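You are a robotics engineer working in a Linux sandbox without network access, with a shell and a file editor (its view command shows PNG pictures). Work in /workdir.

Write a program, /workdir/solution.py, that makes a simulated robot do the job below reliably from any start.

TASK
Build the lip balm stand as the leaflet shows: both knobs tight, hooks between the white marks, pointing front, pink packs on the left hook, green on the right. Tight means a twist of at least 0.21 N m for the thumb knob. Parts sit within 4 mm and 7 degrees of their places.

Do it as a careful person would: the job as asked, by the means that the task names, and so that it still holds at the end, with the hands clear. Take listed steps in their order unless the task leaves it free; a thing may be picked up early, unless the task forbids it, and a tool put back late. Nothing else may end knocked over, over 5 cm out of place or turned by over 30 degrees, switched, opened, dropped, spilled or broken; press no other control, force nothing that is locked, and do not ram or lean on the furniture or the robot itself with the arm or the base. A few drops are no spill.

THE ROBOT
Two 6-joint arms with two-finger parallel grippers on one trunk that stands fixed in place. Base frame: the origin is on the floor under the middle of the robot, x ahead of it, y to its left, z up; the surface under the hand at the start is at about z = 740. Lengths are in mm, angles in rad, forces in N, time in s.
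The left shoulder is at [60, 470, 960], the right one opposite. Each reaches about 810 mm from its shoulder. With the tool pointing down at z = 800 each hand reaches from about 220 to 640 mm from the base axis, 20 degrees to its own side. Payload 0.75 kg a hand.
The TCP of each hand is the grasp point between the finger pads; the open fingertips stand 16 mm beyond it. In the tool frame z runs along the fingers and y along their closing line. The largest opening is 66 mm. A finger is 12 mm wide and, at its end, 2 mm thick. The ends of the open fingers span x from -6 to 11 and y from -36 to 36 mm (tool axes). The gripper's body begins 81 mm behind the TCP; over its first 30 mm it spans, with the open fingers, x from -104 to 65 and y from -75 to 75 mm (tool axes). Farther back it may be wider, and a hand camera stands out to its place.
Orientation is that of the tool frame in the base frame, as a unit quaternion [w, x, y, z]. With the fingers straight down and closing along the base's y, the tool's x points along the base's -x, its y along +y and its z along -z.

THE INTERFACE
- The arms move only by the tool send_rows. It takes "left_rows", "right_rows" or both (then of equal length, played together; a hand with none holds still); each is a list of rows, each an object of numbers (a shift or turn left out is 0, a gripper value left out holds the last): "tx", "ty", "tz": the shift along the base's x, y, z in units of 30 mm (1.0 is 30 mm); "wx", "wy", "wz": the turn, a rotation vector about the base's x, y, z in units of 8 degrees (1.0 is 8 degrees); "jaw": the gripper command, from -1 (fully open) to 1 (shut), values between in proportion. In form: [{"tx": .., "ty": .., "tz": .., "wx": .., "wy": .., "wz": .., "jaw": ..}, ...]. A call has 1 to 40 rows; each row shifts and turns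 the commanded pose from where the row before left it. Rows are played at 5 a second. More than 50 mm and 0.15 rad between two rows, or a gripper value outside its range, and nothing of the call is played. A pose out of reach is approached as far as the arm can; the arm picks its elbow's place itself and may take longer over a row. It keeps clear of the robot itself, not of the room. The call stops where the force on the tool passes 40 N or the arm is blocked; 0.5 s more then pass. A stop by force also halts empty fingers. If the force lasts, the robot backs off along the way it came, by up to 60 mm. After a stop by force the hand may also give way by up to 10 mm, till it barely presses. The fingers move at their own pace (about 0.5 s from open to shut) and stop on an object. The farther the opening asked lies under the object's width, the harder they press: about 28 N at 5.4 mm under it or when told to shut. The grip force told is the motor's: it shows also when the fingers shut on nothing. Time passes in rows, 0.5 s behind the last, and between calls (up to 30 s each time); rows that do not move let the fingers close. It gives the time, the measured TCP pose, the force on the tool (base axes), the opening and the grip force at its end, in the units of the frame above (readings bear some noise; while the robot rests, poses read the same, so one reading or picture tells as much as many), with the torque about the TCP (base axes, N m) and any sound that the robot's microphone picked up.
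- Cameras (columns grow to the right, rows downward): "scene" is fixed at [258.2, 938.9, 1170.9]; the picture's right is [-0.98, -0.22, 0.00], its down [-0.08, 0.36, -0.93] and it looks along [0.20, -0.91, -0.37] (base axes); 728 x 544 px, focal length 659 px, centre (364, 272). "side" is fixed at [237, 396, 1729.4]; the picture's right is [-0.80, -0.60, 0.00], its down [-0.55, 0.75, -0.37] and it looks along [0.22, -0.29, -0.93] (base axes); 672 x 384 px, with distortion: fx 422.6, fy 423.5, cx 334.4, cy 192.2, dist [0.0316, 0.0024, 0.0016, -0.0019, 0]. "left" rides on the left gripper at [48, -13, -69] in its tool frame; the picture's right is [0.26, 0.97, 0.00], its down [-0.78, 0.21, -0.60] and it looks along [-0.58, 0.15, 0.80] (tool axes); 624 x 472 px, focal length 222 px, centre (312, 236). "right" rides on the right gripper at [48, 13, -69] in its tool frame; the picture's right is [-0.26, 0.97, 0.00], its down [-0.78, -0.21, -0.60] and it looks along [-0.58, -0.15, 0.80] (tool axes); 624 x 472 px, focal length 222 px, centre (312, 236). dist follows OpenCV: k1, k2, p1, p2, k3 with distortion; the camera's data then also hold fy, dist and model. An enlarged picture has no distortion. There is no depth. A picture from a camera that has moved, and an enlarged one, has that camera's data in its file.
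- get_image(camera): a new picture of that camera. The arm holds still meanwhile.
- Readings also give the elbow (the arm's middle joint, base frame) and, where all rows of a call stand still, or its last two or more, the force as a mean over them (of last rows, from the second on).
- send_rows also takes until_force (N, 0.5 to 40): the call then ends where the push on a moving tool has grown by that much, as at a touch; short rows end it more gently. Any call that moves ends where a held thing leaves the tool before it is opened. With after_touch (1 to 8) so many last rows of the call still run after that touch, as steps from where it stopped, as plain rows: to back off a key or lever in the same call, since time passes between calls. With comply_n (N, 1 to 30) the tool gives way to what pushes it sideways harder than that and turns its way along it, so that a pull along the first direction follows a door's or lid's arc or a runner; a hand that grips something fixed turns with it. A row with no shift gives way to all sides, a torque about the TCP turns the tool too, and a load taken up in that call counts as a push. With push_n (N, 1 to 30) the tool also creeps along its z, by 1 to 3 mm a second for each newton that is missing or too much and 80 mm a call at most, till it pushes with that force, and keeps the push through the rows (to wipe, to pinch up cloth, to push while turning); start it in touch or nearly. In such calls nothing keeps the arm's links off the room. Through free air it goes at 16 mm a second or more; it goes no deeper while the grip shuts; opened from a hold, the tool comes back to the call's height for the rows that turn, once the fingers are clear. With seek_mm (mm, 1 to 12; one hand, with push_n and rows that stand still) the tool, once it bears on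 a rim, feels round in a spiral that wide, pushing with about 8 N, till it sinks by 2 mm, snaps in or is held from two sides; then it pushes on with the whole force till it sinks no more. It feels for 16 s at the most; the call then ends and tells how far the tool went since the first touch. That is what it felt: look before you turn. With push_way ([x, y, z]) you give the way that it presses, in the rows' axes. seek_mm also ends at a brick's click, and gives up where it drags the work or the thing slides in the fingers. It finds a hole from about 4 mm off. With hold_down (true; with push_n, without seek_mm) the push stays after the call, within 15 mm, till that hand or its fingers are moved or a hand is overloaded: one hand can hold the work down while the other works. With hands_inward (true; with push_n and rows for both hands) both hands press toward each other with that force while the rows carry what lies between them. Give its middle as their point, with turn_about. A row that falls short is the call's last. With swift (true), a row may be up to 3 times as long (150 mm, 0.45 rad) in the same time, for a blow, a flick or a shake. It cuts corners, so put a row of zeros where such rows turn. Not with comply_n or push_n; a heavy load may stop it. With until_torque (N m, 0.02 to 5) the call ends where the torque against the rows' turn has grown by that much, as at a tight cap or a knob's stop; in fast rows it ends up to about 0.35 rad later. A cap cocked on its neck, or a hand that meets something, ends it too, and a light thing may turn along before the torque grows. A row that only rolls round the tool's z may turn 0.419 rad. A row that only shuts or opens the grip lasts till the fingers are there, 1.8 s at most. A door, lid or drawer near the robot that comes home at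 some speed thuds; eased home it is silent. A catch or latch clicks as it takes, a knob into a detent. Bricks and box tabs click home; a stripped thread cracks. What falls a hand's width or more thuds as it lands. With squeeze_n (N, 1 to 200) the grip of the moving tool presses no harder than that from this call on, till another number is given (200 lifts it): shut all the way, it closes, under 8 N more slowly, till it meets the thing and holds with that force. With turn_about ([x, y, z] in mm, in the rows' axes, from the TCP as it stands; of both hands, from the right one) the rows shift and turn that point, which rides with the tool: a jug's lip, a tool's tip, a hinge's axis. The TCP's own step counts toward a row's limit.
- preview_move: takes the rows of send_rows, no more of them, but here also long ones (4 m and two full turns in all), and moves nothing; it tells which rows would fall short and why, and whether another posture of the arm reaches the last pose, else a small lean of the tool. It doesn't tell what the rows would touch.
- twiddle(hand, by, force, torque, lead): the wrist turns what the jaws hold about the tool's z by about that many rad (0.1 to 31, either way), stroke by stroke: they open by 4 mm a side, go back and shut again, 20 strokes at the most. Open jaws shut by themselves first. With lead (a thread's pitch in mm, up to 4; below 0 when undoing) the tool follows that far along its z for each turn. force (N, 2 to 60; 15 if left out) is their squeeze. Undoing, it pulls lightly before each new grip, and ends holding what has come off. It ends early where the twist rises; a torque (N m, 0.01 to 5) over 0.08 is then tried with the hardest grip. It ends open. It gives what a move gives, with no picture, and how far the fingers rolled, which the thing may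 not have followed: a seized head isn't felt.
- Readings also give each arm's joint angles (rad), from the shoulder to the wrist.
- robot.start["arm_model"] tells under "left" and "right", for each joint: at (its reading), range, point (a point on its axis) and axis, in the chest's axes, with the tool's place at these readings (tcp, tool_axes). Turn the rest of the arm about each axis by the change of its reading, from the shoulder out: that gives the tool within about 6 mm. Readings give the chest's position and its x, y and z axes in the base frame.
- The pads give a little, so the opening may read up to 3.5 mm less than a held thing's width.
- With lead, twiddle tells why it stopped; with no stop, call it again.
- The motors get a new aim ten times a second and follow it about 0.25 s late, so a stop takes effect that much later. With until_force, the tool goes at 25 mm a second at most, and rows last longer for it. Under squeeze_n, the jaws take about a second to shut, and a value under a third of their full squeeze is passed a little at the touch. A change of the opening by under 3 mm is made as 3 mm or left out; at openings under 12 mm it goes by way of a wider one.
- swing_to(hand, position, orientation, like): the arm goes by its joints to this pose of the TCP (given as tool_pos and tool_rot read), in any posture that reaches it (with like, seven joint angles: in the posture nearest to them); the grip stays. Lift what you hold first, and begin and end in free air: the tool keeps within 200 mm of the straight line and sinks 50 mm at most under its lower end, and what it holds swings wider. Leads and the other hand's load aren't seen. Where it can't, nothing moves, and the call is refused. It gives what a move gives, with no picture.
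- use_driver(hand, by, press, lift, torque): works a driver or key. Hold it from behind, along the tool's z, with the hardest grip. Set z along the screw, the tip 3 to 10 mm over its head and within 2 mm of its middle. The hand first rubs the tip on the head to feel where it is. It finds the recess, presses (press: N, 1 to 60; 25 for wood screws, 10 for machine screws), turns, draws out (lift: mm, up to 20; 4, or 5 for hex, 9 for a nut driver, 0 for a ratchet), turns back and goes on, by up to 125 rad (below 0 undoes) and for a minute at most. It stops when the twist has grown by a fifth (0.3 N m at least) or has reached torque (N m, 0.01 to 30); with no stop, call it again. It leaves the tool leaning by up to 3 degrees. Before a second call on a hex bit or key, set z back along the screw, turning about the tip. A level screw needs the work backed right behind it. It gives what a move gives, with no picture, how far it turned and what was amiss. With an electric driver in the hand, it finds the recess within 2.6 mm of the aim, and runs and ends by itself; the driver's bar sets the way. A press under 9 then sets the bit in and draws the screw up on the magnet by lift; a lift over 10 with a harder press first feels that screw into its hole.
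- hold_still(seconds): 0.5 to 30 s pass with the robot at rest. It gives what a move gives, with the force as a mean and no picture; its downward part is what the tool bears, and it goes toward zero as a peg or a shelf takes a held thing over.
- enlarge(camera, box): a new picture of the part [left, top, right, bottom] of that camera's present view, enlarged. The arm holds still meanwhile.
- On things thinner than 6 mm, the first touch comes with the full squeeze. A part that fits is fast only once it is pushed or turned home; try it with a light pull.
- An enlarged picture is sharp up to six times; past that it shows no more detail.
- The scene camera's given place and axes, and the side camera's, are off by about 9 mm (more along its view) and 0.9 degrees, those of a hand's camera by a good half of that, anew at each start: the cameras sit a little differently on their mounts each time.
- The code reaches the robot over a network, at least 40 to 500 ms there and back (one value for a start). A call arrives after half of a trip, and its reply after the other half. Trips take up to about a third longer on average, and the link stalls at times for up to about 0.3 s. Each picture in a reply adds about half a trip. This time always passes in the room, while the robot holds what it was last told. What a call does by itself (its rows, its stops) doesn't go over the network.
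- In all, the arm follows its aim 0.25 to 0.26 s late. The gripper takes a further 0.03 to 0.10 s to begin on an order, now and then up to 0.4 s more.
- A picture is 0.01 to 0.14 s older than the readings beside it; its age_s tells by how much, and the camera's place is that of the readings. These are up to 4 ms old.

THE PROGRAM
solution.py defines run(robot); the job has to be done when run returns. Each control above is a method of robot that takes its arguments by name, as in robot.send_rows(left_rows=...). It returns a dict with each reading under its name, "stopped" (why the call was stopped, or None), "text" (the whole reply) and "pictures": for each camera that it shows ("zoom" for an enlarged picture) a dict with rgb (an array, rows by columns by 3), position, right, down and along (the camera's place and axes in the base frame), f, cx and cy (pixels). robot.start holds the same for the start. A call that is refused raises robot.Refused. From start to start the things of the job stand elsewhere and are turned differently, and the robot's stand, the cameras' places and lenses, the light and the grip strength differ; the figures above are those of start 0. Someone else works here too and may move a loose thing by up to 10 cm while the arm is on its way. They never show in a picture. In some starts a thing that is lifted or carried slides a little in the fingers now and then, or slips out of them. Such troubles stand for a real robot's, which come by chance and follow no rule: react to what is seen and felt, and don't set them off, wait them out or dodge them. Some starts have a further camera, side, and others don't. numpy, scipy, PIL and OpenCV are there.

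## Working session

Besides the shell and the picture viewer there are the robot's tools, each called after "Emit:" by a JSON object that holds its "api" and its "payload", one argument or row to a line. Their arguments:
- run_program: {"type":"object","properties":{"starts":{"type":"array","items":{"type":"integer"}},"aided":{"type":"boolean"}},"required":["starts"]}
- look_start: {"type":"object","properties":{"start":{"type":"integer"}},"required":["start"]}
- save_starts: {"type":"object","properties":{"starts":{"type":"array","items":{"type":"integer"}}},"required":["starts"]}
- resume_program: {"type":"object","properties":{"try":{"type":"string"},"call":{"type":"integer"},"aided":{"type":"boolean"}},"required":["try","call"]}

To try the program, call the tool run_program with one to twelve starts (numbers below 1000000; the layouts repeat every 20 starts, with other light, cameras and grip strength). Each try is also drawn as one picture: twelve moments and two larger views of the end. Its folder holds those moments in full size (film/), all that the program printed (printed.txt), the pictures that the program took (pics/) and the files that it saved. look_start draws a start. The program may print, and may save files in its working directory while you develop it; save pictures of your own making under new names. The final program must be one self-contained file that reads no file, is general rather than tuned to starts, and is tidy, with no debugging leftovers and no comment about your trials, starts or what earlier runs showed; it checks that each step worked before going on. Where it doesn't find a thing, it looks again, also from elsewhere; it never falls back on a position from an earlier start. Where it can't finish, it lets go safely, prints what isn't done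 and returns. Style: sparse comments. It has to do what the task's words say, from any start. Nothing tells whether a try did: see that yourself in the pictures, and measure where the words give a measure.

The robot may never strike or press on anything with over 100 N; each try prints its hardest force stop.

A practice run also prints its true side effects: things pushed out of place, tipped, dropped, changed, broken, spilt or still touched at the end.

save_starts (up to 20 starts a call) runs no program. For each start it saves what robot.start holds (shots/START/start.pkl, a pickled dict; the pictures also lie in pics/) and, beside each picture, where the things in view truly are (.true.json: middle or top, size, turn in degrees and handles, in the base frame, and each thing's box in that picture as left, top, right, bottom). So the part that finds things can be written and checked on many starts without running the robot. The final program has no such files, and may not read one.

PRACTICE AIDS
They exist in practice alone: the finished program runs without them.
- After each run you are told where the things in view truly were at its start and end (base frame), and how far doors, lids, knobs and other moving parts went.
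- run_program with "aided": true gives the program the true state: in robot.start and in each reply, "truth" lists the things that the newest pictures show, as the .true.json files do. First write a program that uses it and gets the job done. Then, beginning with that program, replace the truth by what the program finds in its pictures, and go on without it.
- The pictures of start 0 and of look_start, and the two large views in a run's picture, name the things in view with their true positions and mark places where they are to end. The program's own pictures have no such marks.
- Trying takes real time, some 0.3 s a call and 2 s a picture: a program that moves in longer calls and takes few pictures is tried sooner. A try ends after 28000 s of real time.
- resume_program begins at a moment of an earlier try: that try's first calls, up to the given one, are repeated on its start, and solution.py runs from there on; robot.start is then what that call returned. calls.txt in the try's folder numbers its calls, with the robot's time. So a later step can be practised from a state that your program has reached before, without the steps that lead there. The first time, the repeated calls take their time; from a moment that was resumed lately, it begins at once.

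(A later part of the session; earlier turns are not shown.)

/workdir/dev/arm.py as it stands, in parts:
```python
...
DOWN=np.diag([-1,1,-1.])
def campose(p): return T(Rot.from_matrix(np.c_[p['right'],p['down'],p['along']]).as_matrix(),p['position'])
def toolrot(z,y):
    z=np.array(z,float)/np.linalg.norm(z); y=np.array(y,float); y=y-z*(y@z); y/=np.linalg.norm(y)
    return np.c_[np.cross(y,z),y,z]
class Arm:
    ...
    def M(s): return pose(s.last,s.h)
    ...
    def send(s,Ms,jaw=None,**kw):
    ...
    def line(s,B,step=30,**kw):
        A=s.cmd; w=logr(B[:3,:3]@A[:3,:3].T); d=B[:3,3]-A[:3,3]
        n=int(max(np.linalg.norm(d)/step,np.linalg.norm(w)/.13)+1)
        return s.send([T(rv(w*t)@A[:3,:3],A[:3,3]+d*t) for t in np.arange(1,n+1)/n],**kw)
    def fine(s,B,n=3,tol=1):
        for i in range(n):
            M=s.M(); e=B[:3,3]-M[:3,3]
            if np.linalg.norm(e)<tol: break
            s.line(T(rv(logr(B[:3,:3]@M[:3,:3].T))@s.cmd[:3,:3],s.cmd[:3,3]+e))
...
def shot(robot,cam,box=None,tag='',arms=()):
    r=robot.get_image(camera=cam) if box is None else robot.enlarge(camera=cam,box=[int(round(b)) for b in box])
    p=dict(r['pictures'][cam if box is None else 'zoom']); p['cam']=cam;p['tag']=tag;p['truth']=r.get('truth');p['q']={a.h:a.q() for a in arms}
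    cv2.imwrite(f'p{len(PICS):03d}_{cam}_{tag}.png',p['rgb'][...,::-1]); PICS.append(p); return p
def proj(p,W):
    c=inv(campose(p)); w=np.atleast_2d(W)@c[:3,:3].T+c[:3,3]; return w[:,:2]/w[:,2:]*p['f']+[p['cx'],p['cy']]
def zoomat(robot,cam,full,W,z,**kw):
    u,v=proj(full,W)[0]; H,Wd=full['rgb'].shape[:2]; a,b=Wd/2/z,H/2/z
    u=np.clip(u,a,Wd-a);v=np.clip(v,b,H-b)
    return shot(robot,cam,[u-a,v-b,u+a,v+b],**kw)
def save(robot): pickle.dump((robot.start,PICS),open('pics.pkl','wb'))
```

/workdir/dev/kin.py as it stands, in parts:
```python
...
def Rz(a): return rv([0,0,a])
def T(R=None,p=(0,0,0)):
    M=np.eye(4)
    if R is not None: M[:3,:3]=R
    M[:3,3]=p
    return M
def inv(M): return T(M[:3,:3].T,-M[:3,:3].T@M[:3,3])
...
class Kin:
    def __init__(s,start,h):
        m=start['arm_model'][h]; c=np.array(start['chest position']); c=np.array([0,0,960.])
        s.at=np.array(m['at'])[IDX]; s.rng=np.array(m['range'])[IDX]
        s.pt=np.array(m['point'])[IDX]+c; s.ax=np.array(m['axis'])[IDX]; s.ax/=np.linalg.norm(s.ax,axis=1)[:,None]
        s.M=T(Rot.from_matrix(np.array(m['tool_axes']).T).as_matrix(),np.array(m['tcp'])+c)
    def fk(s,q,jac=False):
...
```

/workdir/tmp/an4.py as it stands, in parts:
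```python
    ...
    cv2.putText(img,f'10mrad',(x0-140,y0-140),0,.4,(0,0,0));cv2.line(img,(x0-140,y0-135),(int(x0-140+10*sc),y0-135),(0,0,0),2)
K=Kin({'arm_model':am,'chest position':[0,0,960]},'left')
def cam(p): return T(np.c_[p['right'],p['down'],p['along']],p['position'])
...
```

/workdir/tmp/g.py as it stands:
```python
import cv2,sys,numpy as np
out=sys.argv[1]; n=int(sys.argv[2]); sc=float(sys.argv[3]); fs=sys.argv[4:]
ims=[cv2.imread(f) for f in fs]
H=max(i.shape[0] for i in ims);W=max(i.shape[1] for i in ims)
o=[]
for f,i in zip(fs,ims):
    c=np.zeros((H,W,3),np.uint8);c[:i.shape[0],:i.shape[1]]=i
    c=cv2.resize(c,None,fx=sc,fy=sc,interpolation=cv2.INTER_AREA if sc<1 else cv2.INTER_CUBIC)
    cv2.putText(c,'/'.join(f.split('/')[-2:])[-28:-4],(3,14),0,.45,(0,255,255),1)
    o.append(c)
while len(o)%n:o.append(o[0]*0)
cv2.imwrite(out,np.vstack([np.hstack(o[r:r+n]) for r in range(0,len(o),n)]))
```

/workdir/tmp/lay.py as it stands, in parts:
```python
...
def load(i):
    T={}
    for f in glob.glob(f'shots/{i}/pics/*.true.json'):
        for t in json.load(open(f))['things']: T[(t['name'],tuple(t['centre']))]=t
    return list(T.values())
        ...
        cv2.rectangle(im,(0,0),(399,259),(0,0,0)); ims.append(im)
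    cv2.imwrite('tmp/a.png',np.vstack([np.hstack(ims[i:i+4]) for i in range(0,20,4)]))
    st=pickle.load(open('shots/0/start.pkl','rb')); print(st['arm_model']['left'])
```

View /workdir/tmp/b.png

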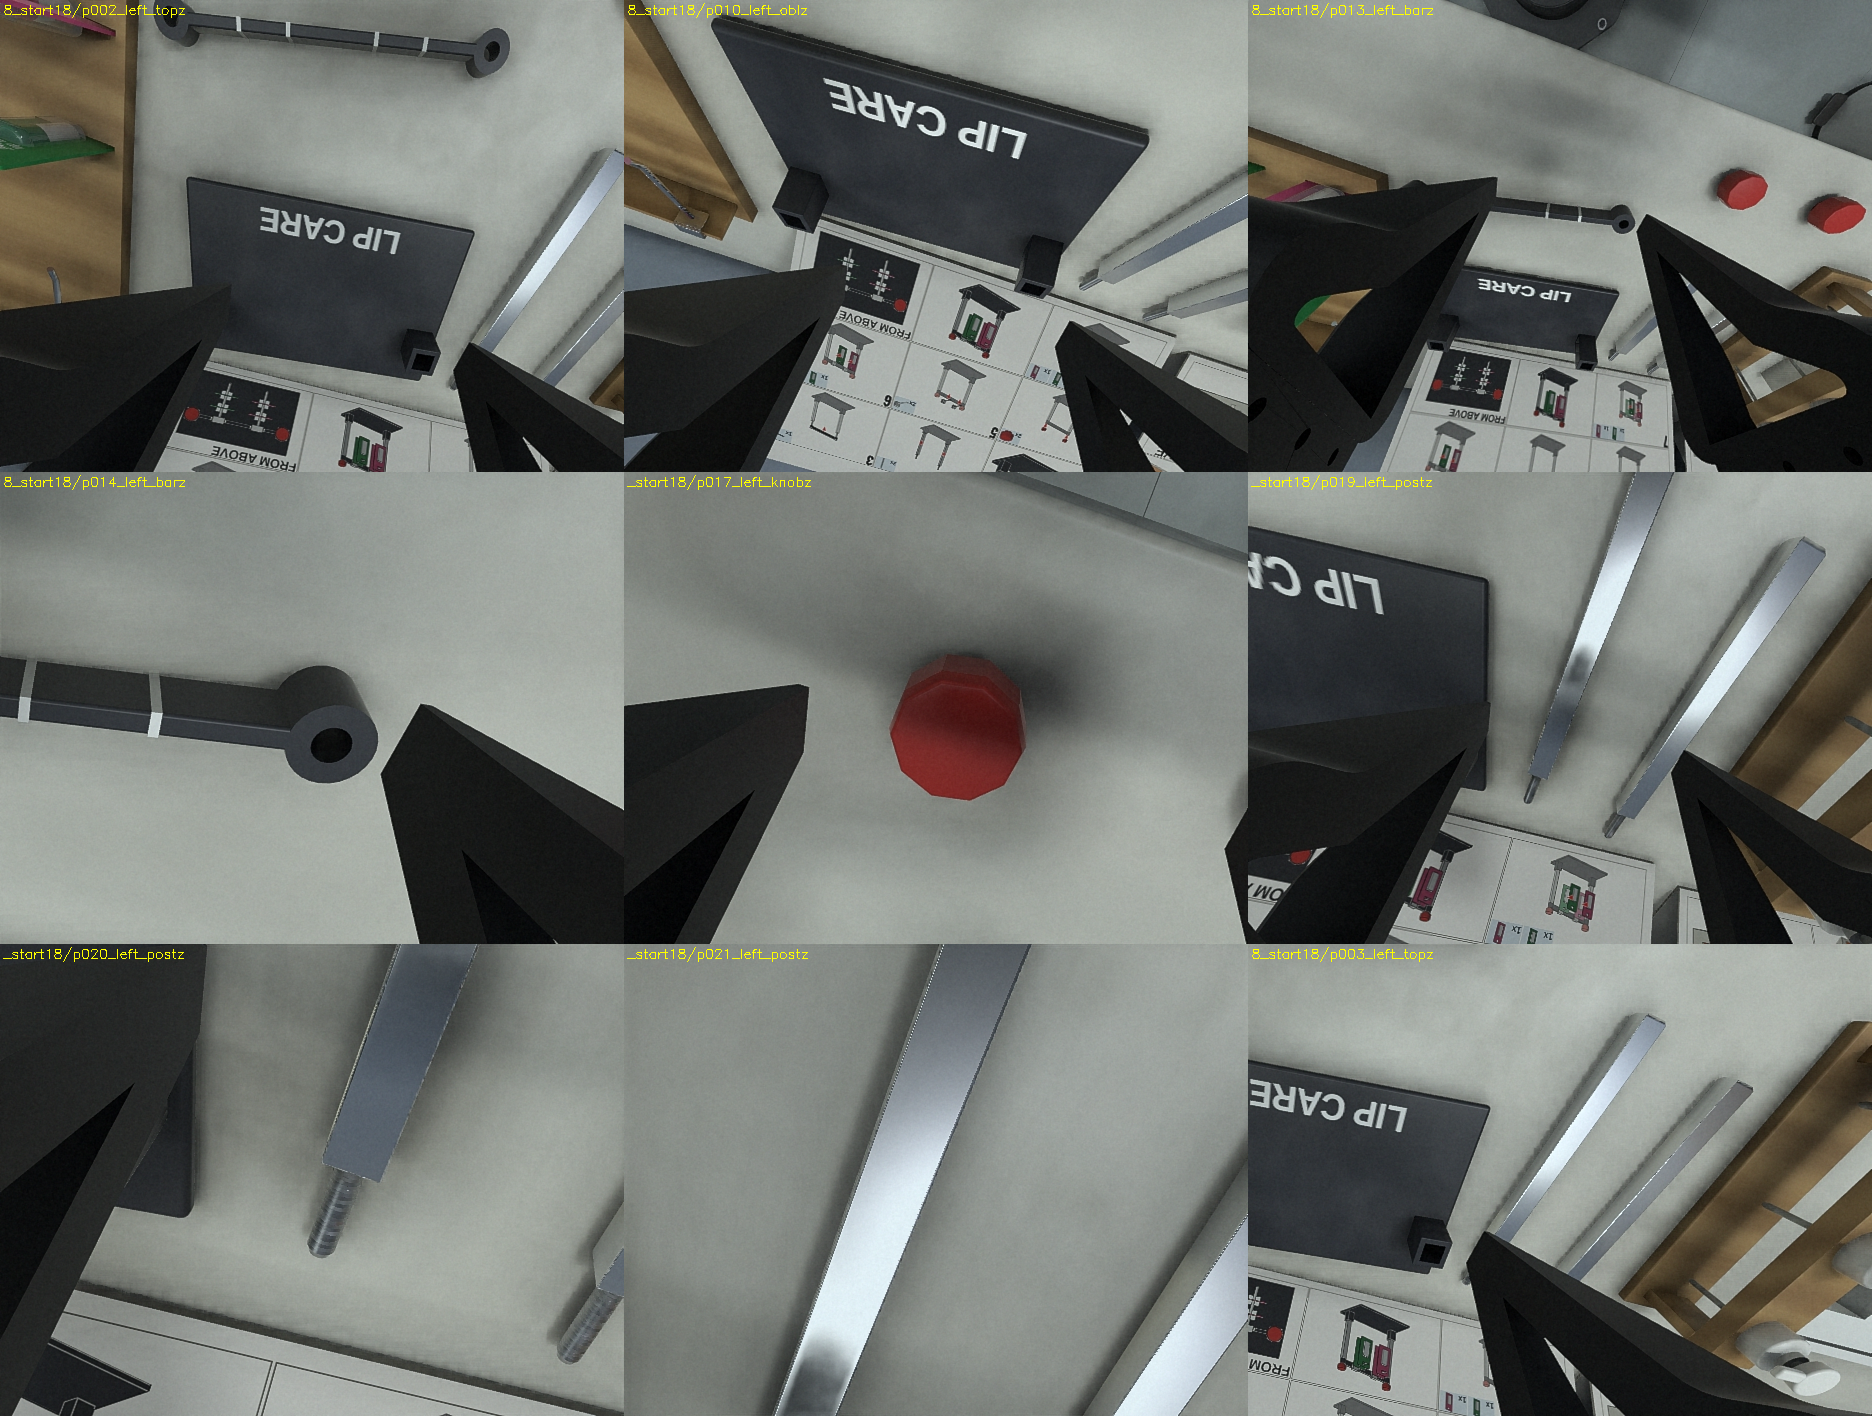

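```bash
cd /workdir; cat > solution.py <<'E'
import sys; sys.path.insert(0,'/workdir/dev')
from arm import *
def run(robot):
    L=Arm(robot,'left');R=Arm(robot,'right')
    R.line(T(DOWN,[330,-120,1020])); R.fine(T(DOWN,[330,-120,1020]))
    a=np.radians(22); z=[0,-np.cos(a),-np.sin(a)]
    G=T(toolrot(z,[1,0,0]),[330,200,1120]); L.line(G); L.fine(G)
    def two(tag):
        L.last=R.last=robot.hold_still(seconds=.6)
        full=shot(robot,'left',tag=tag,arms=(L,R)); M=R.M()
        zoomat(robot,'left',full,M[:3,3]-90*M[:3,2],2,tag=tag,arms=(L,R))
        zoomat(robot,'left',full,M[:3,3]-25*M[:3,2],5,tag=tag,arms=(L,R))
        full=shot(robot,'scene',tag=tag,arms=(L,R)); zoomat(robot,'scene',full,M[:3,3]-90*M[:3,2],3,tag=tag,arms=(L,R))
    for k,an in enumerate([0,45,90,135,180]):
        G=T(Rz(np.radians(an))@DOWN,[330,-120,1020]); R.line(G); R.fine(G); two(f'a{an}')
    G=T(Rz(np.radians(90))@DOWN,[330,-120,1020]); R.line(G); R.fine(G)
    for w in(66,50,35,20,8,0):
        R.send([R.cmd]*4,jaw=1-2*w/66); L.send([L.cmd]*4,jaw=1-2*w/66); r=robot.hold_still(seconds=.6)
        print(w,r['left_width'],r['right_width'])
        for h in('left','right'):
            shot(robot,h,tag=f'w{w}')['w']=r[h+'_width']; shot(robot,h,[180,120,444,320],tag=f'w{w}')['w']=r[h+'_width']
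    L.send([L.cmd]*4,jaw=-1); two('shut')
    save(robot)
E
```

```text
(no output)
```

Emit:
{"api": "run_program", "payload": {
  "starts": [3],
  "aided": true
}}

```text
start 3: the program ran to its end; ended at 102 s after 111 calls; force stops 0; side effects: none; picture: runs/012_start3/film.png
truly, at the start (base frame, mm): stand foot middle [468.0, 99.0, 764.0], turned -86.0 degrees; square post middle [470.0, 267.0, 748.0], turned -87.0 degrees; square post middle [431.0, 354.0, 748.0], turned -77.0 degrees; cross bar middle [295.0, 93.0, 750.0], turned -72.0 degrees; display hook middle [543.0, -118.0, 787.0], turned -89.0 degrees; lip balm pack middle [344.0, -121.0, 801.0], turned -89.0 degrees; lip balm pack middle [410.0, -204.0, 801.0], turned -89.0 degrees; display hook middle [544.0, -202.0, 787.0], turned -89.0 degrees; lip balm pack middle [346.0, -205.0, 801.0], turned -89.0 degrees; lip balm pack middle [409.0, -120.0, 801.0], turned -89.0 degrees; thumb knob middle [317.0, 244.0, 750.0], turned -8.0 degrees; thumb knob middle [269.0, 395.0, 750.0], turned 10.0 degrees; lotion pump middle [348.0, 434.0, 815.0], turned 0.0 degrees; lotion pump middle [423.0, 434.0, 815.0], turned 0.0 degrees; lotion pump middle [498.0, 434.0, 815.0], turned 0.0 degrees; pump rack middle [423.0, 440.0, 785.0], turned -90.0 degrees
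truly, at the end (base frame, mm): stand foot middle [468.0, 99.0, 764.0], turned -86.0 degrees; square post middle [470.0, 267.0, 748.0], turned -87.0 degrees; square post middle [431.0, 354.0, 748.0], turned -77.0 degrees; cross bar middle [295.0, 93.0, 750.0], turned -72.0 degrees; display hook middle [543.0, -118.0, 787.0], turned -89.0 degrees; lip balm pack middle [344.0, -121.0, 801.0], turned -89.0 degrees; lip balm pack middle [410.0, -204.0, 801.0], turned -89.0 degrees; display hook middle [544.0, -202.0, 787.0], turned -89.0 degrees; lip balm pack middle [346.0, -205.0, 801.0], turned -89.0 degrees; lip balm pack middle [409.0, -120.0, 801.0], turned -89.0 degrees; thumb knob middle [317.0, 244.0, 750.0], turned -8.0 degrees; thumb knob middle [269.0, 395.0, 750.0], turned 10.0 degrees; parts block middle [467.0, -161.0, 768.0], turned -89.0 degrees; lotion pump middle [348.0, 434.0, 815.0], turned 0.0 degrees; lotion pump middle [423.0, 434.0, 815.0], turned 0.0 degrees; lotion pump middle [498.0, 434.0, 815.0], turned 0.0 degrees
66 66.0 66.0
50 49.9 49.9
35 35.0 35.0
20 20.0 20.0
8 8.1 8.1
0 0.0 0.0
```

```bash
cd /workdir; d=runs/012_start3; python3 tmp/g.py tmp/b.png 3 1 $d/p001* $d/p011* $d/p021* $d/p002* $d/p012* $d/p022* $d/p004* $d/p014* $d/p013*
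```

```text
(no output)
```

View /workdir/tmp/b.png

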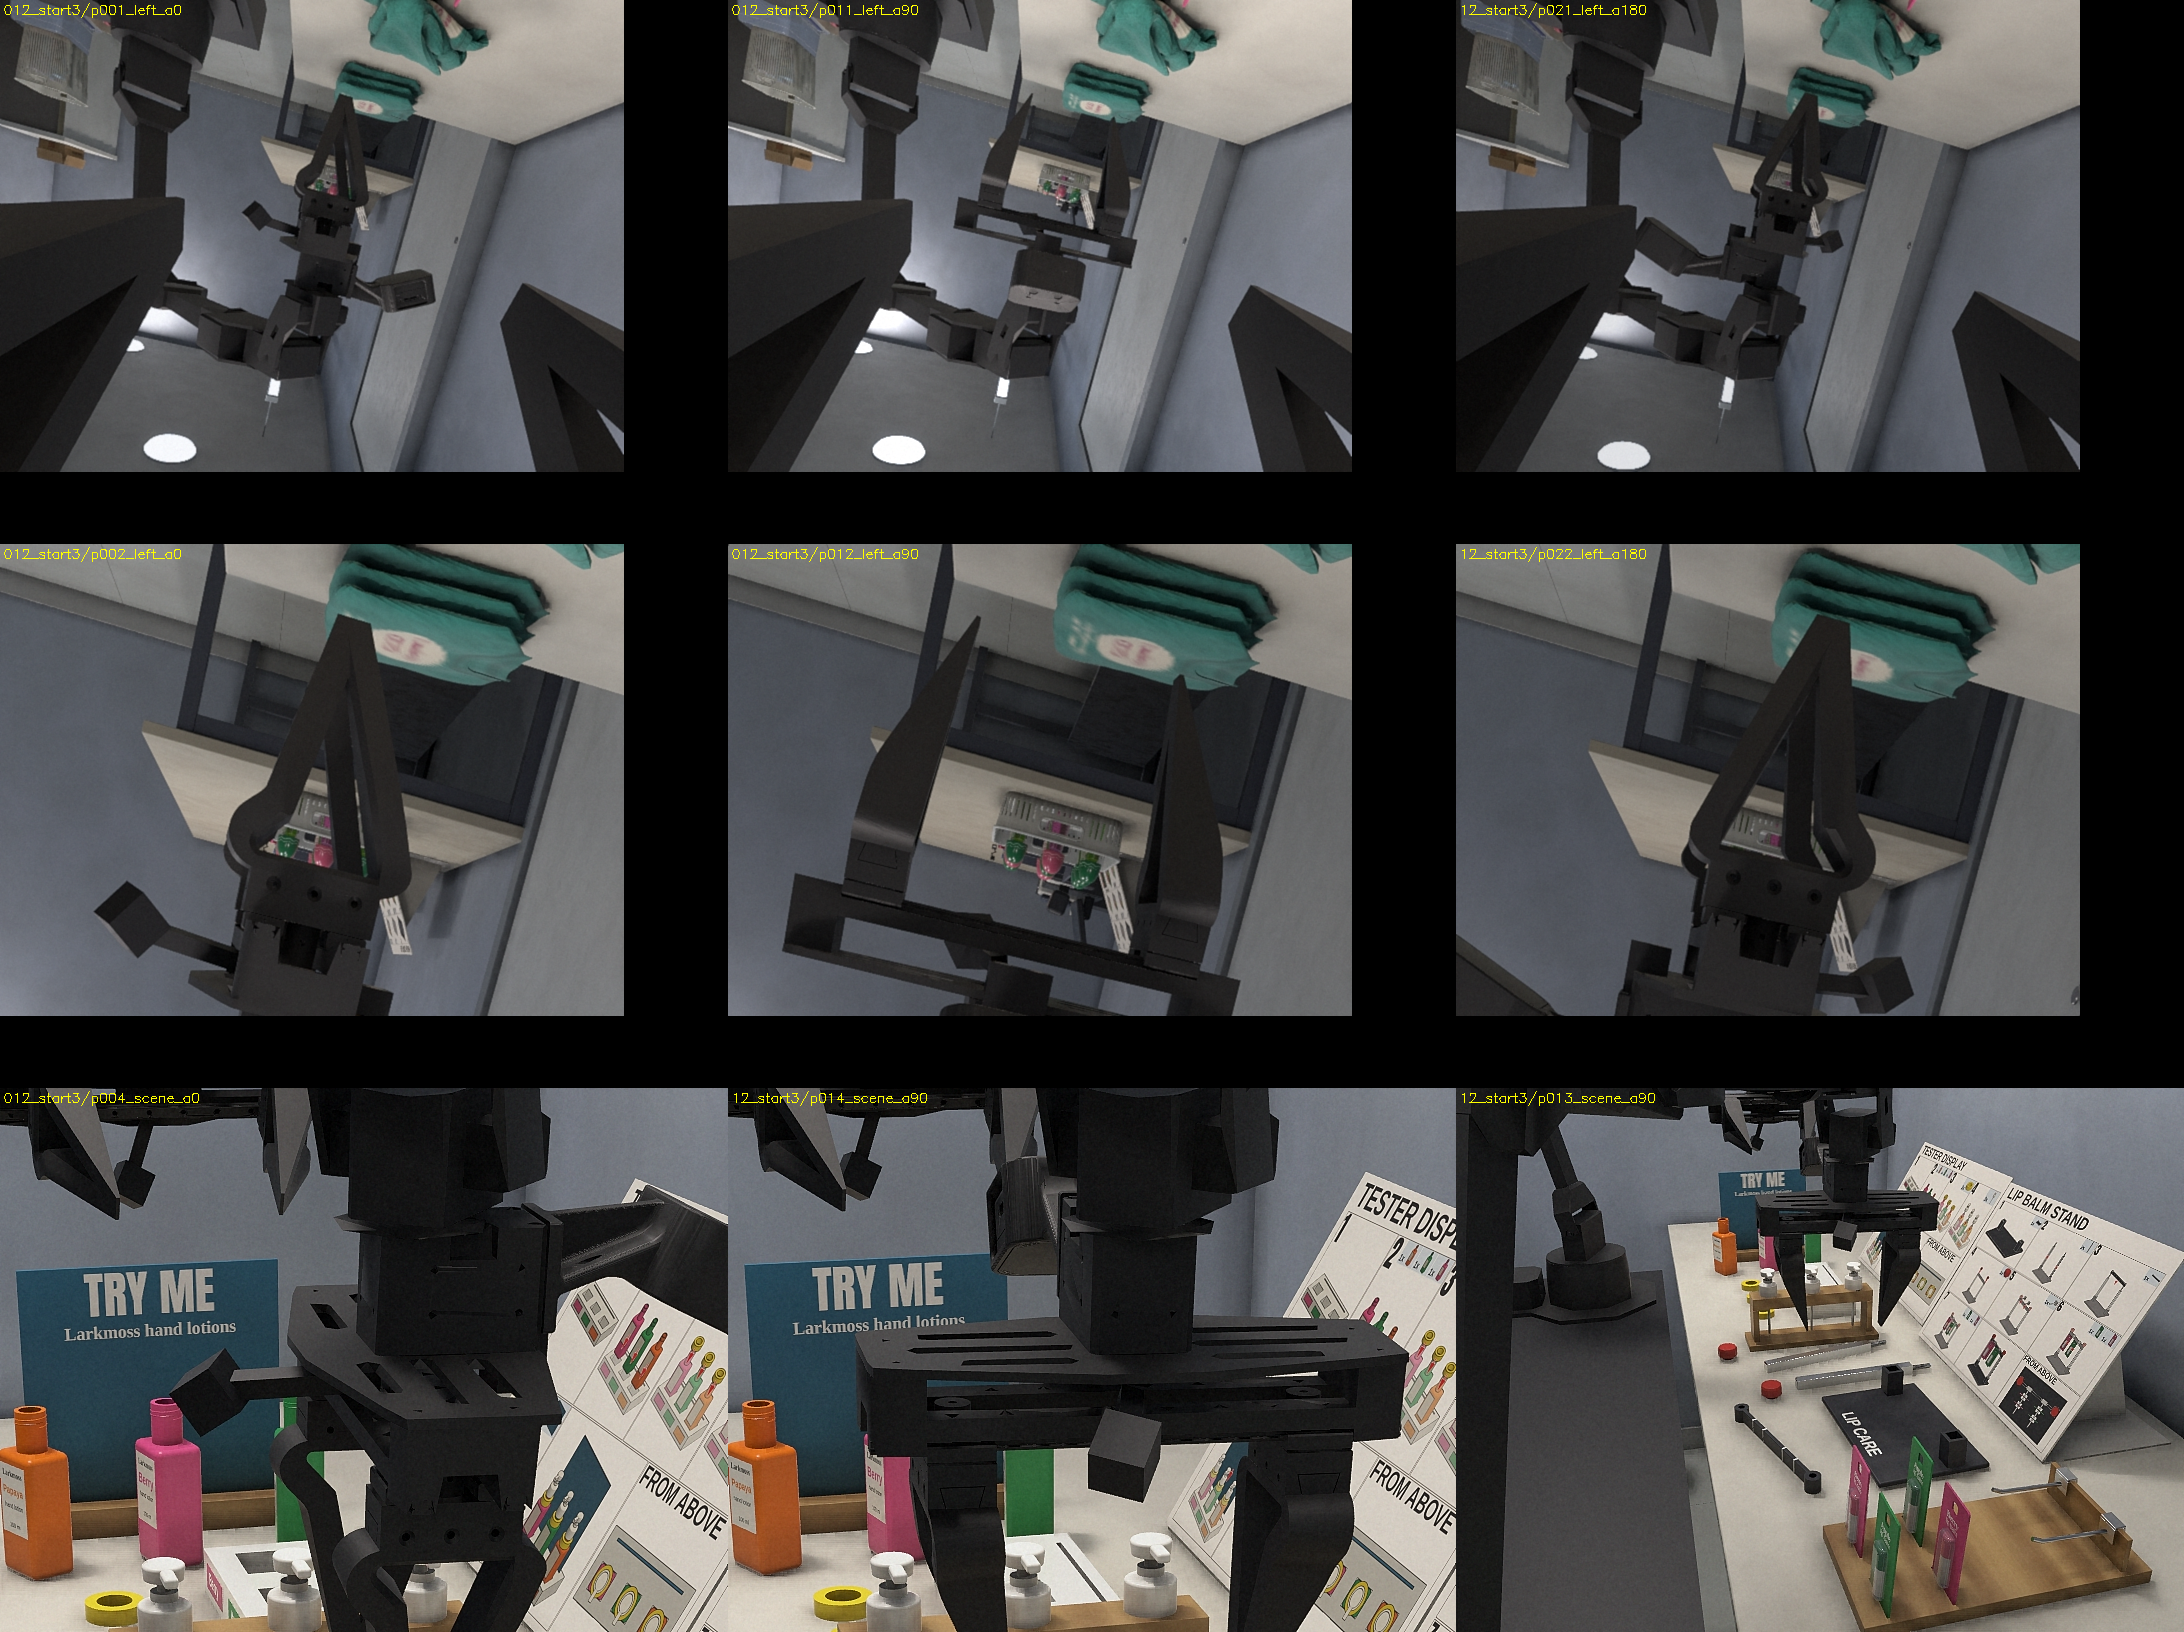

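```bash
cd /workdir; cat > tmp/rect.py <<'E'
import sys; sys.path.insert(0,'dev')
from arm import *
st,P=pickle.load(open('runs/012_start3/pics.pkl','rb')); K=Kin(st,'right')
def rect(p,M,ax,off,u0,u1,z0,z1,s):
    U,Z=np.meshgrid(np.arange(u0,u1,1/s),np.arange(z0,z1,1/s)); Q=np.zeros(U.shape+(3,)); Q[...,ax]=U; Q[...,1-ax]=off; Q[...,2]=Z
    x=proj(p,Q.reshape(-1,3)@M[:3,:3].T+M[:3,3]).reshape(U.shape+(2,)).astype(np.float32)-.5
    im=cv2.remap(p['rgb'],x[...,0],x[...,1],cv2.INTER_LINEAR); im=(255*(im/255.)**.5).astype(np.uint8)
    for u in range(-200,200,20):
        cv2.line(im,(int((u-u0)*s),0),(int((u-u0)*s),2000),(255,255,0) if u else (255,0,0),1); cv2.putText(im,str(u),(int((u-u0)*s)+2,12),0,.4,(255,0,0))
    for z in range(-300,60,20):
        cv2.line(im,(0,int((z-z0)*s)),(2000,int((z-z0)*s)),(255,255,0) if z else (255,0,0),1); cv2.putText(im,str(z),(0,int((z-z0)*s)-2),0,.4,(255,0,0))
    return im[...,::-1]
ims=[]
for i,ax in((1,0),(11,1)):
    p=P[i]; M=K.fk(p['q']['right']); print(inv(M)@np.r_[p['position'],1]); ims.append(rect(p,M,ax,0,-140,140,-260,60,3))
cv2.imwrite('tmp/a.png',np.hstack(ims))
E
python3 tmp/rect.py
```

```text
[ 12.57816044 401.76404652 -84.03874141   1.        ]
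[-401.42683758   12.62799245  -84.80012098    1.        ]
```

View /workdir/tmp/a.png

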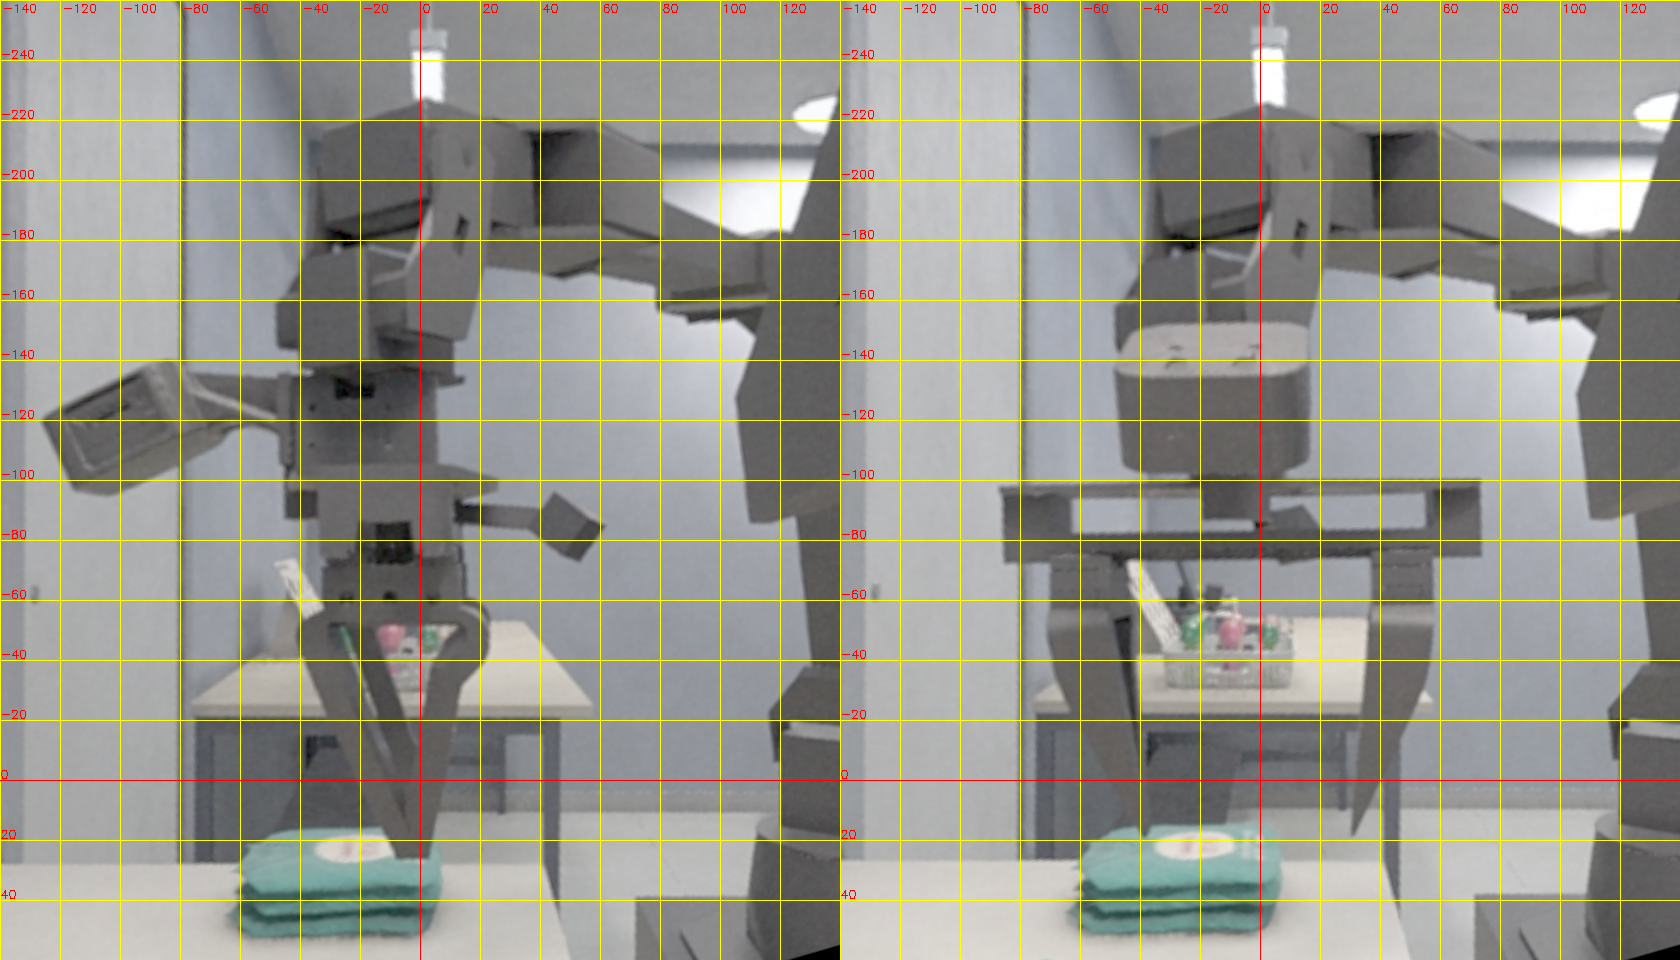

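```bash
cd /workdir; d=runs/012_start3; ls $d | grep _w | head -30 | tr '\n' ' '; python3 - <<'E'
import cv2,glob,numpy as np
d='runs/012_start3/'
fs=[glob.glob(d+f'p{i:03d}*')[0] for i in (27,28,35,36,44,48)]
ims=[(255*(cv2.resize(cv2.imread(f),(624,472))/255.)**.55).astype(np.uint8) for f in fs]
cv2.imwrite('tmp/a.png',np.vstack([np.hstack(ims[:3]),np.hstack(ims[3:])]))
E
```

```text
p025_left_w66.png p026_left_w66.png p027_right_w66.png p028_right_w66.png p029_left_w50.png p030_left_w50.png p031_right_w50.png p032_right_w50.png p033_left_w35.png p034_left_w35.png p035_right_w35.png p036_right_w35.png p037_left_w20.png p038_left_w20.png p039_right_w20.png p040_right_w20.png p041_left_w8.png p042_left_w8.png p043_right_w8.png p044_right_w8.png p045_left_w0.png p046_left_w0.png p047_right_w0.png p048_right_w0.png 
```

View /workdir/tmp/a.png

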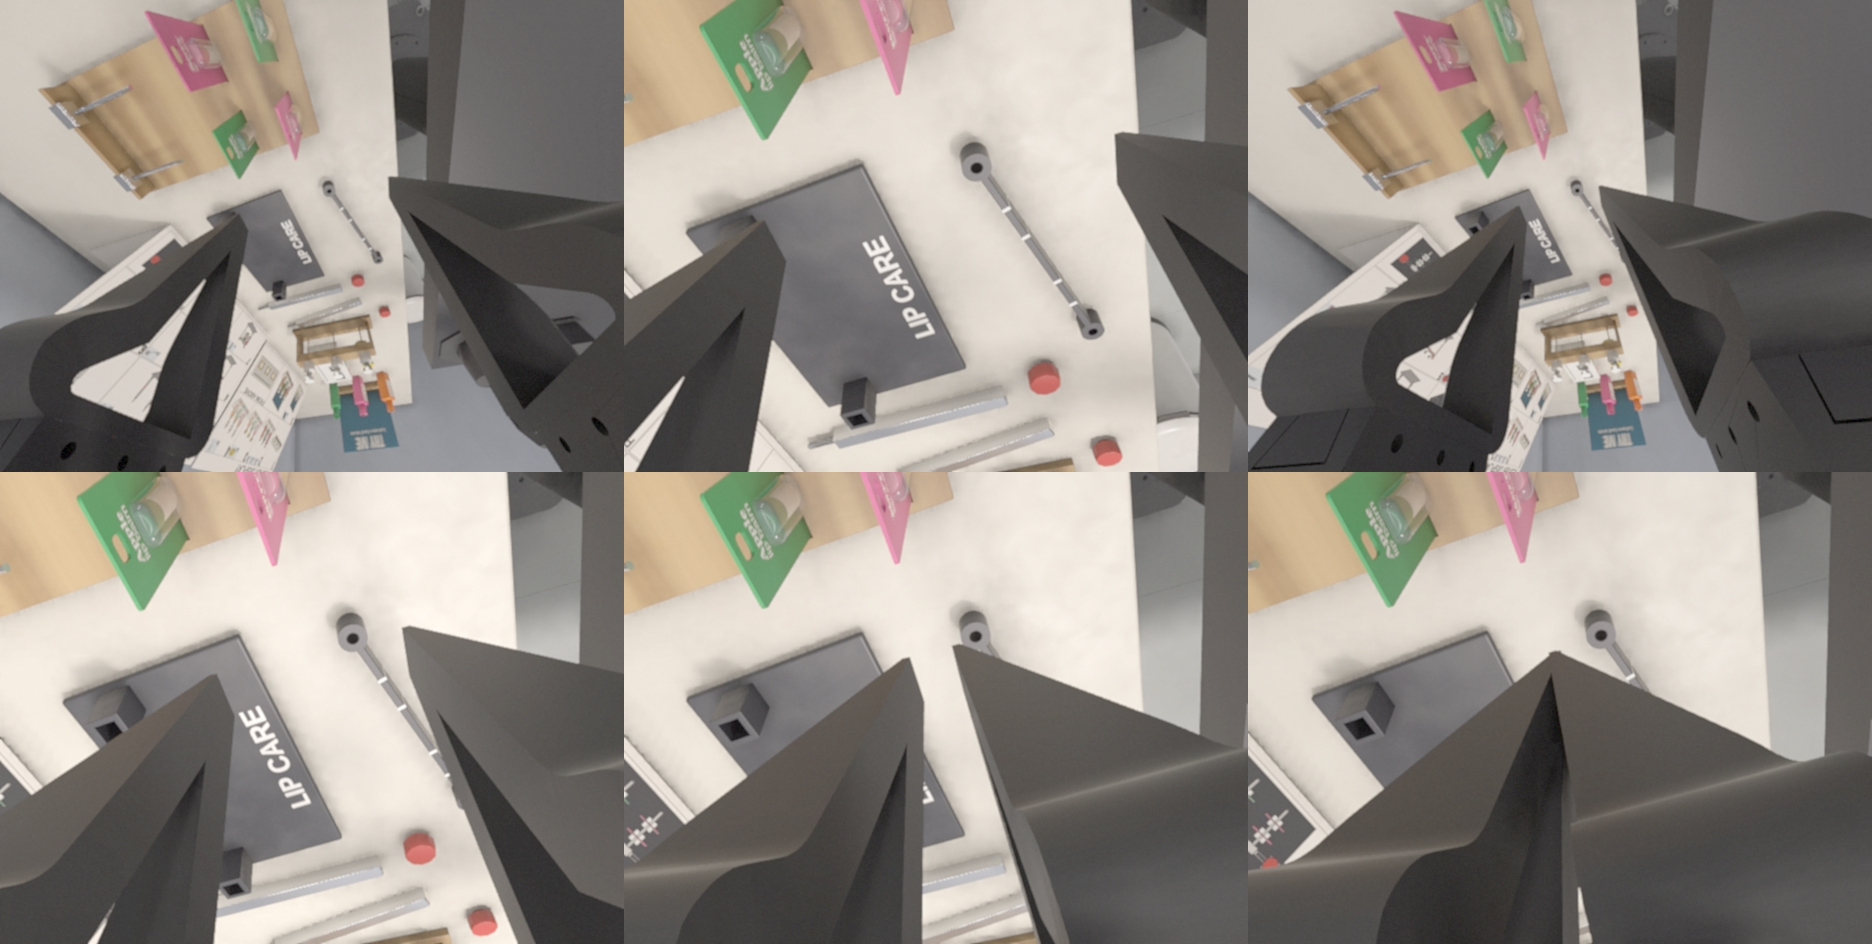

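```bash
mkdir -p /workdir/src && cd /workdir && cat > src/a_base.py <<'E'
"""Builds the lip balm stand: posts, cross bar, knobs, hooks and packs, in the leaflet's order.

One Kalman filter holds the arms' errors, the cameras' mounts and the parts' poses, and is fed by
matching the parts' edges in the pictures. One hand works while the other one watches.
Lengths are in mm and angles in rad; a pose is a 4 x 4 matrix in the base frame.
"""
import itertools

import cv2
import numpy as np
from scipy.spatial import ConvexHull

TABLE = 740.0
X, Y, Z = np.eye(3)
HANDS = ("left", "right")
DEG = np.pi / 180


class Trouble(Exception):
    """A step went wrong and has to be taken up afresh."""


# ---------------------------------------------------------------- geometry

def unit(v):
    v = np.asarray(v, float)
    return v / (np.linalg.norm(v, axis=-1, keepdims=True) + 1e-12)


def norm(v):
    return np.linalg.norm(v, axis=-1)


def skew(v):
    return np.array([[0, -v[2], v[1]], [v[2], 0, -v[0]], [-v[1], v[0], 0]])


def rotation(v):
    return cv2.Rodrigues(np.asarray(v, float))[0]


def turn_of(R):
    v = np.array([R[2, 1] - R[1, 2], R[0, 2] - R[2, 0], R[1, 0] - R[0, 1]]) / 2
    return v if R.trace() > 2.9999 else cv2.Rodrigues(np.ascontiguousarray(R))[0][:, 0]


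def frame(R=np.eye(3), p=(0, 0, 0)):
    M = np.eye(4)
    M[:3, :3], M[:3, 3] = R, p
    return M


def shift(*p):
    return frame(p=np.ravel(p))


def spin(v, about=(0, 0, 0)):
    R = rotation(v)
    return frame(R, about - R @ about)


def inverse(M):
    out = np.zeros_like(M)
    out[..., :3, :3] = np.swapaxes(M[..., :3, :3], -1, -2)
    out[..., :3, 3] = -(out[..., :3, :3] @ M[..., :3, 3:])[..., 0]
    out[..., 3, 3] = 1
    return out


def apply(M, P):
    P = np.asarray(P, float)
    return P @ np.swapaxes(M[..., :3, :3], -1, -2) + (M[..., None, :3, 3] if P.ndim > 1 else M[..., :3, 3])


def nudge(M, d):
    """M shifted by d[:3] and turned about its own origin by d[3:]."""
    return frame(rotation(d[3:]) @ M[:3, :3], M[:3, 3] + d[:3])


def gap(A, B):
    """The nudge that takes A to B."""
    return np.r_[B[:3, 3] - A[:3, 3], turn_of(B[:3, :3] @ A[:3, :3].T)]


def lever(r):
    """Carries a nudge over to a point that lies r further on."""
    A = np.eye(6)
    A[:3, 3:] = -skew(r)
    return A


def facing(z, y, p=(0, 0, 0)):
    z = unit(z)
    y = unit(y - z * (z @ y))
    return frame(np.c_[np.cross(y, z), y, z], p)


def between(A, B, step, turn=0.1):
    """Poses along the straight way from A to B, A left out."""
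    d = gap(A, B)
    n = int(max(norm(d[:3]) / step, norm(d[3:]) / turn)) + 1
    return [nudge(A, d * k / n) for k in range(1, n + 1)]


def wrap(a):
    return (a + np.pi) % (2 * np.pi) - np.pi


class Chain:
    """Kinematics of one arm. The wrist is always kept bent to the same side."""
    JOINTS = [0, 1, 3, 4, 5, 6]

    def __init__(self, start, hand):
        model = start["arm_model"][hand]
        chest = frame(np.array(start["chest axes"]).T, start["chest position"])
        self.at = np.array(model["at"])[self.JOINTS]
        self.points = apply(chest, np.array(model["point"])[self.JOINTS])
        self.axes = unit(np.array(model["axis"])[self.JOINTS] @ chest[:3, :3].T)
        self.home = chest @ frame(rotation(turn_of(np.array(model["tool_axes"]).T)), model["tcp"])
        self.low, self.high = (np.array(model["range"])[self.JOINTS] + [0.06, -0.06]).T
        self.low[2], self.low[4] = 0.3, 0.25
        self.shoulder, self.elbow, self.wrist = self.points[[1, 2, 4]]
        self.offset = apply(inverse(self.home), self.wrist)
        self.upper, self.fore = norm(self.elbow - self.shoulder), norm(self.wrist - self.elbow)
        self.skews = [skew(a) for a in self.axes]

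    def links(self, Q, count=6):
        """How each link has moved from the model's own posture."""
        Q = np.asarray(Q, float)
        out = []
        for i, K in enumerate(self.skews[:count]):
            a = (Q[..., i] - self.at[i])[..., None, None]
            M = np.zeros(Q.shape[:-1] + (4, 4))
            M[..., :3, :3] = np.eye(3) + np.sin(a) * K + (1 - np.cos(a)) * (K @ K)
            M[..., :3, 3] = self.points[i] - M[..., :3, :3] @ self.points[i]
            M[..., 3, 3] = 1
            out.append(out[-1] @ M if out else M)
        return out

    def pose(self, Q):
        return self.links(Q)[5] @ self.home

    def jacobian(self, q):
        L = np.array(self.links(q))
        M = L[5] @ self.home
        axes = (L[:, :3, :3] @ self.axes[:, :, None])[..., 0]
        points = (L[:, :3, :3] @ self.points[:, :, None])[..., 0] + L[:, :3, 3]
        return M, np.vstack([np.cross(axes, M[:3, 3] - points).T, axes.T])

    def _planar(self, wrist):
        d = wrist - self.shoulder
        r, a, b = norm(d), self.upper, self.fore
        lift = np.arcsin(d[..., 2] / r) + np.arccos(np.clip((a * a + r * r - b * b) / (2 * a * r), -1, 1))
        bend = np.arccos(np.clip((r * r - a * a - b * b) / (2 * a * b), -1, 1))
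        return np.stack([np.arctan2(d[..., 1], d[..., 0]), -lift, bend], -1)

    def solve(self, M):
        """Joint angles for poses; they may lie outside the limits."""
        M = np.asarray(M)
        side = unit(np.cross(Z, self.wrist - self.shoulder))
        signs = np.sign([self.axes[0] @ Z, self.axes[1] @ side, self.axes[2] @ side])
        Q = np.zeros(M.shape[:-2] + (6,))
        Q[..., :3] = self.at[:3] + signs * (self._planar(apply(M, self.offset)) - self._planar(self.wrist))
        roll, pitch = self.axes[3], self.axes[4]
        basis, bent = np.c_[roll, pitch, np.cross(roll, pitch)], rotation(pitch * self.at[4])
        R = inverse(self.links(Q, 3)[2])[..., :3, :3] @ M[..., :3, :3] @ self.home[:3, :3].T @ bent
        R = basis.T @ R @ basis
        sense = np.sign(self.axes[5] @ bent @ roll)
        Q[..., 3] = wrap(self.at[3] + np.arctan2(R[..., 1, 0], -R[..., 2, 0]))
        Q[..., 4] = np.arccos(np.clip(R[..., 0, 0], -1, 1))
        Q[..., 5] = wrap(self.at[5] + sense * np.arctan2(R[..., 0, 1], R[..., 0, 2]))
        return Q

    def slack(self, Q):
        """The least distance of any joint from its limit."""
        return np.minimum(Q - self.low, self.high - Q).min(-1)
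E
cat > tmp/t1.py <<'E'
import sys,pickle,time; sys.path.insert(0,'src')
from a_base import *
np.set_printoptions(precision=3,suppress=True,linewidth=170)
for i in (0,5,12):
  st=pickle.load(open(f'shots/{i}/start.pkl','rb'))
  for h in HANDS:
    c=Chain(st,h); Q=np.random.uniform(c.low,c.high,(2000,6)); Q[:,1]=np.random.uniform(-.5,.8,2000);Q[:,2]=np.random.uniform(.3,2,2000);Q[:,0]*=.3
    t=time.time(); Q2=c.solve(c.pose(Q)); e=np.abs(c.pose(Q2)-c.pose(Q))
    print(i,h,np.abs(Q2-Q).max(0),e[:,:3,3].max(),c.offset,c.upper,c.fore,c.shoulder,time.time()-t, c.pose(np.array(st[h+'_joint angles'])[c.JOINTS])[:3,3]-st[h+'_tool_pos'])
print(st['chest position'],st.keys())
E
python3 tmp/t1.py
```

```text
0 left [3.154 0.495 0.006 5.005 0.497 1.909] 0.2028832820053026 [  -0.042   -0.022 -199.711] 305.81852461876804 300.0418137526835 [ 60.  470.  959.9] 0.008005619049072266 [ 0.194 -0.397  0.371]
0 right [3.148 0.493 0.002 4.063 0.456 5.516] 0.10559102634829287 [  -0.144    0.    -199.709] 305.86214214904066 300.01506628834494 [  60.  -470.   959.9] 0.0075511932373046875 [-0.086 -0.152 -0.259]
5 left [3.166 0.467 0.003 4.177 0.519 5.722] 0.1908566985125617 [  -0.104    0.019 -199.715] 305.83613259391046 299.96529799295115 [ 60.  469.9 960.1] 0.006847858428955078 [ 0.067  0.016 -0.015]
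5 right [3.323 0.446 0.004 4.073 0.561 5.452] 0.1558575291520583 [  -0.045    0.002 -199.72 ] 305.82938053758016 299.99508329304336 [  60.  -470.1  960.1] 0.006631374359130859 [-0.164 -0.163 -0.484]
12 left [3.233 0.425 0.004 4.359 0.486 6.018] 0.15792530580142738 [  -0.065   -0.001 -199.723] 305.8348900959471 300.0179494630279 [ 59.9 469.9 960. ] 0.006700038909912109 [-0.742 -0.474  0.045]
12 right [3.146 0.444 0.002 4.03  0.514 5.899] 0.10991568161080068 [  -0.143   -0.021 -199.711] 305.86653952336786 300.0051999549341 [  59.9 -470.1  960. ] 0.006205320358276367 [-0.233 -0.163  0.432]
[-0.1, -0.1, 960.0] dict_keys(['stopped', 'text', 'time', 'left_tool_pos', 'left_tool_rot', 'left_ft_force', 'left_torque', 'left_width', 'left_finger_force', 'left_joint angles', 'left_elbow', 'right_tool_pos', 'right_tool_rot', 'right_ft_force', 'right_torque', 'right_width', 'right_finger_force', 'right_joint angles', 'right_elbow', 'chest position', 'chest axes', 'pictures', 'arm_model'])
```

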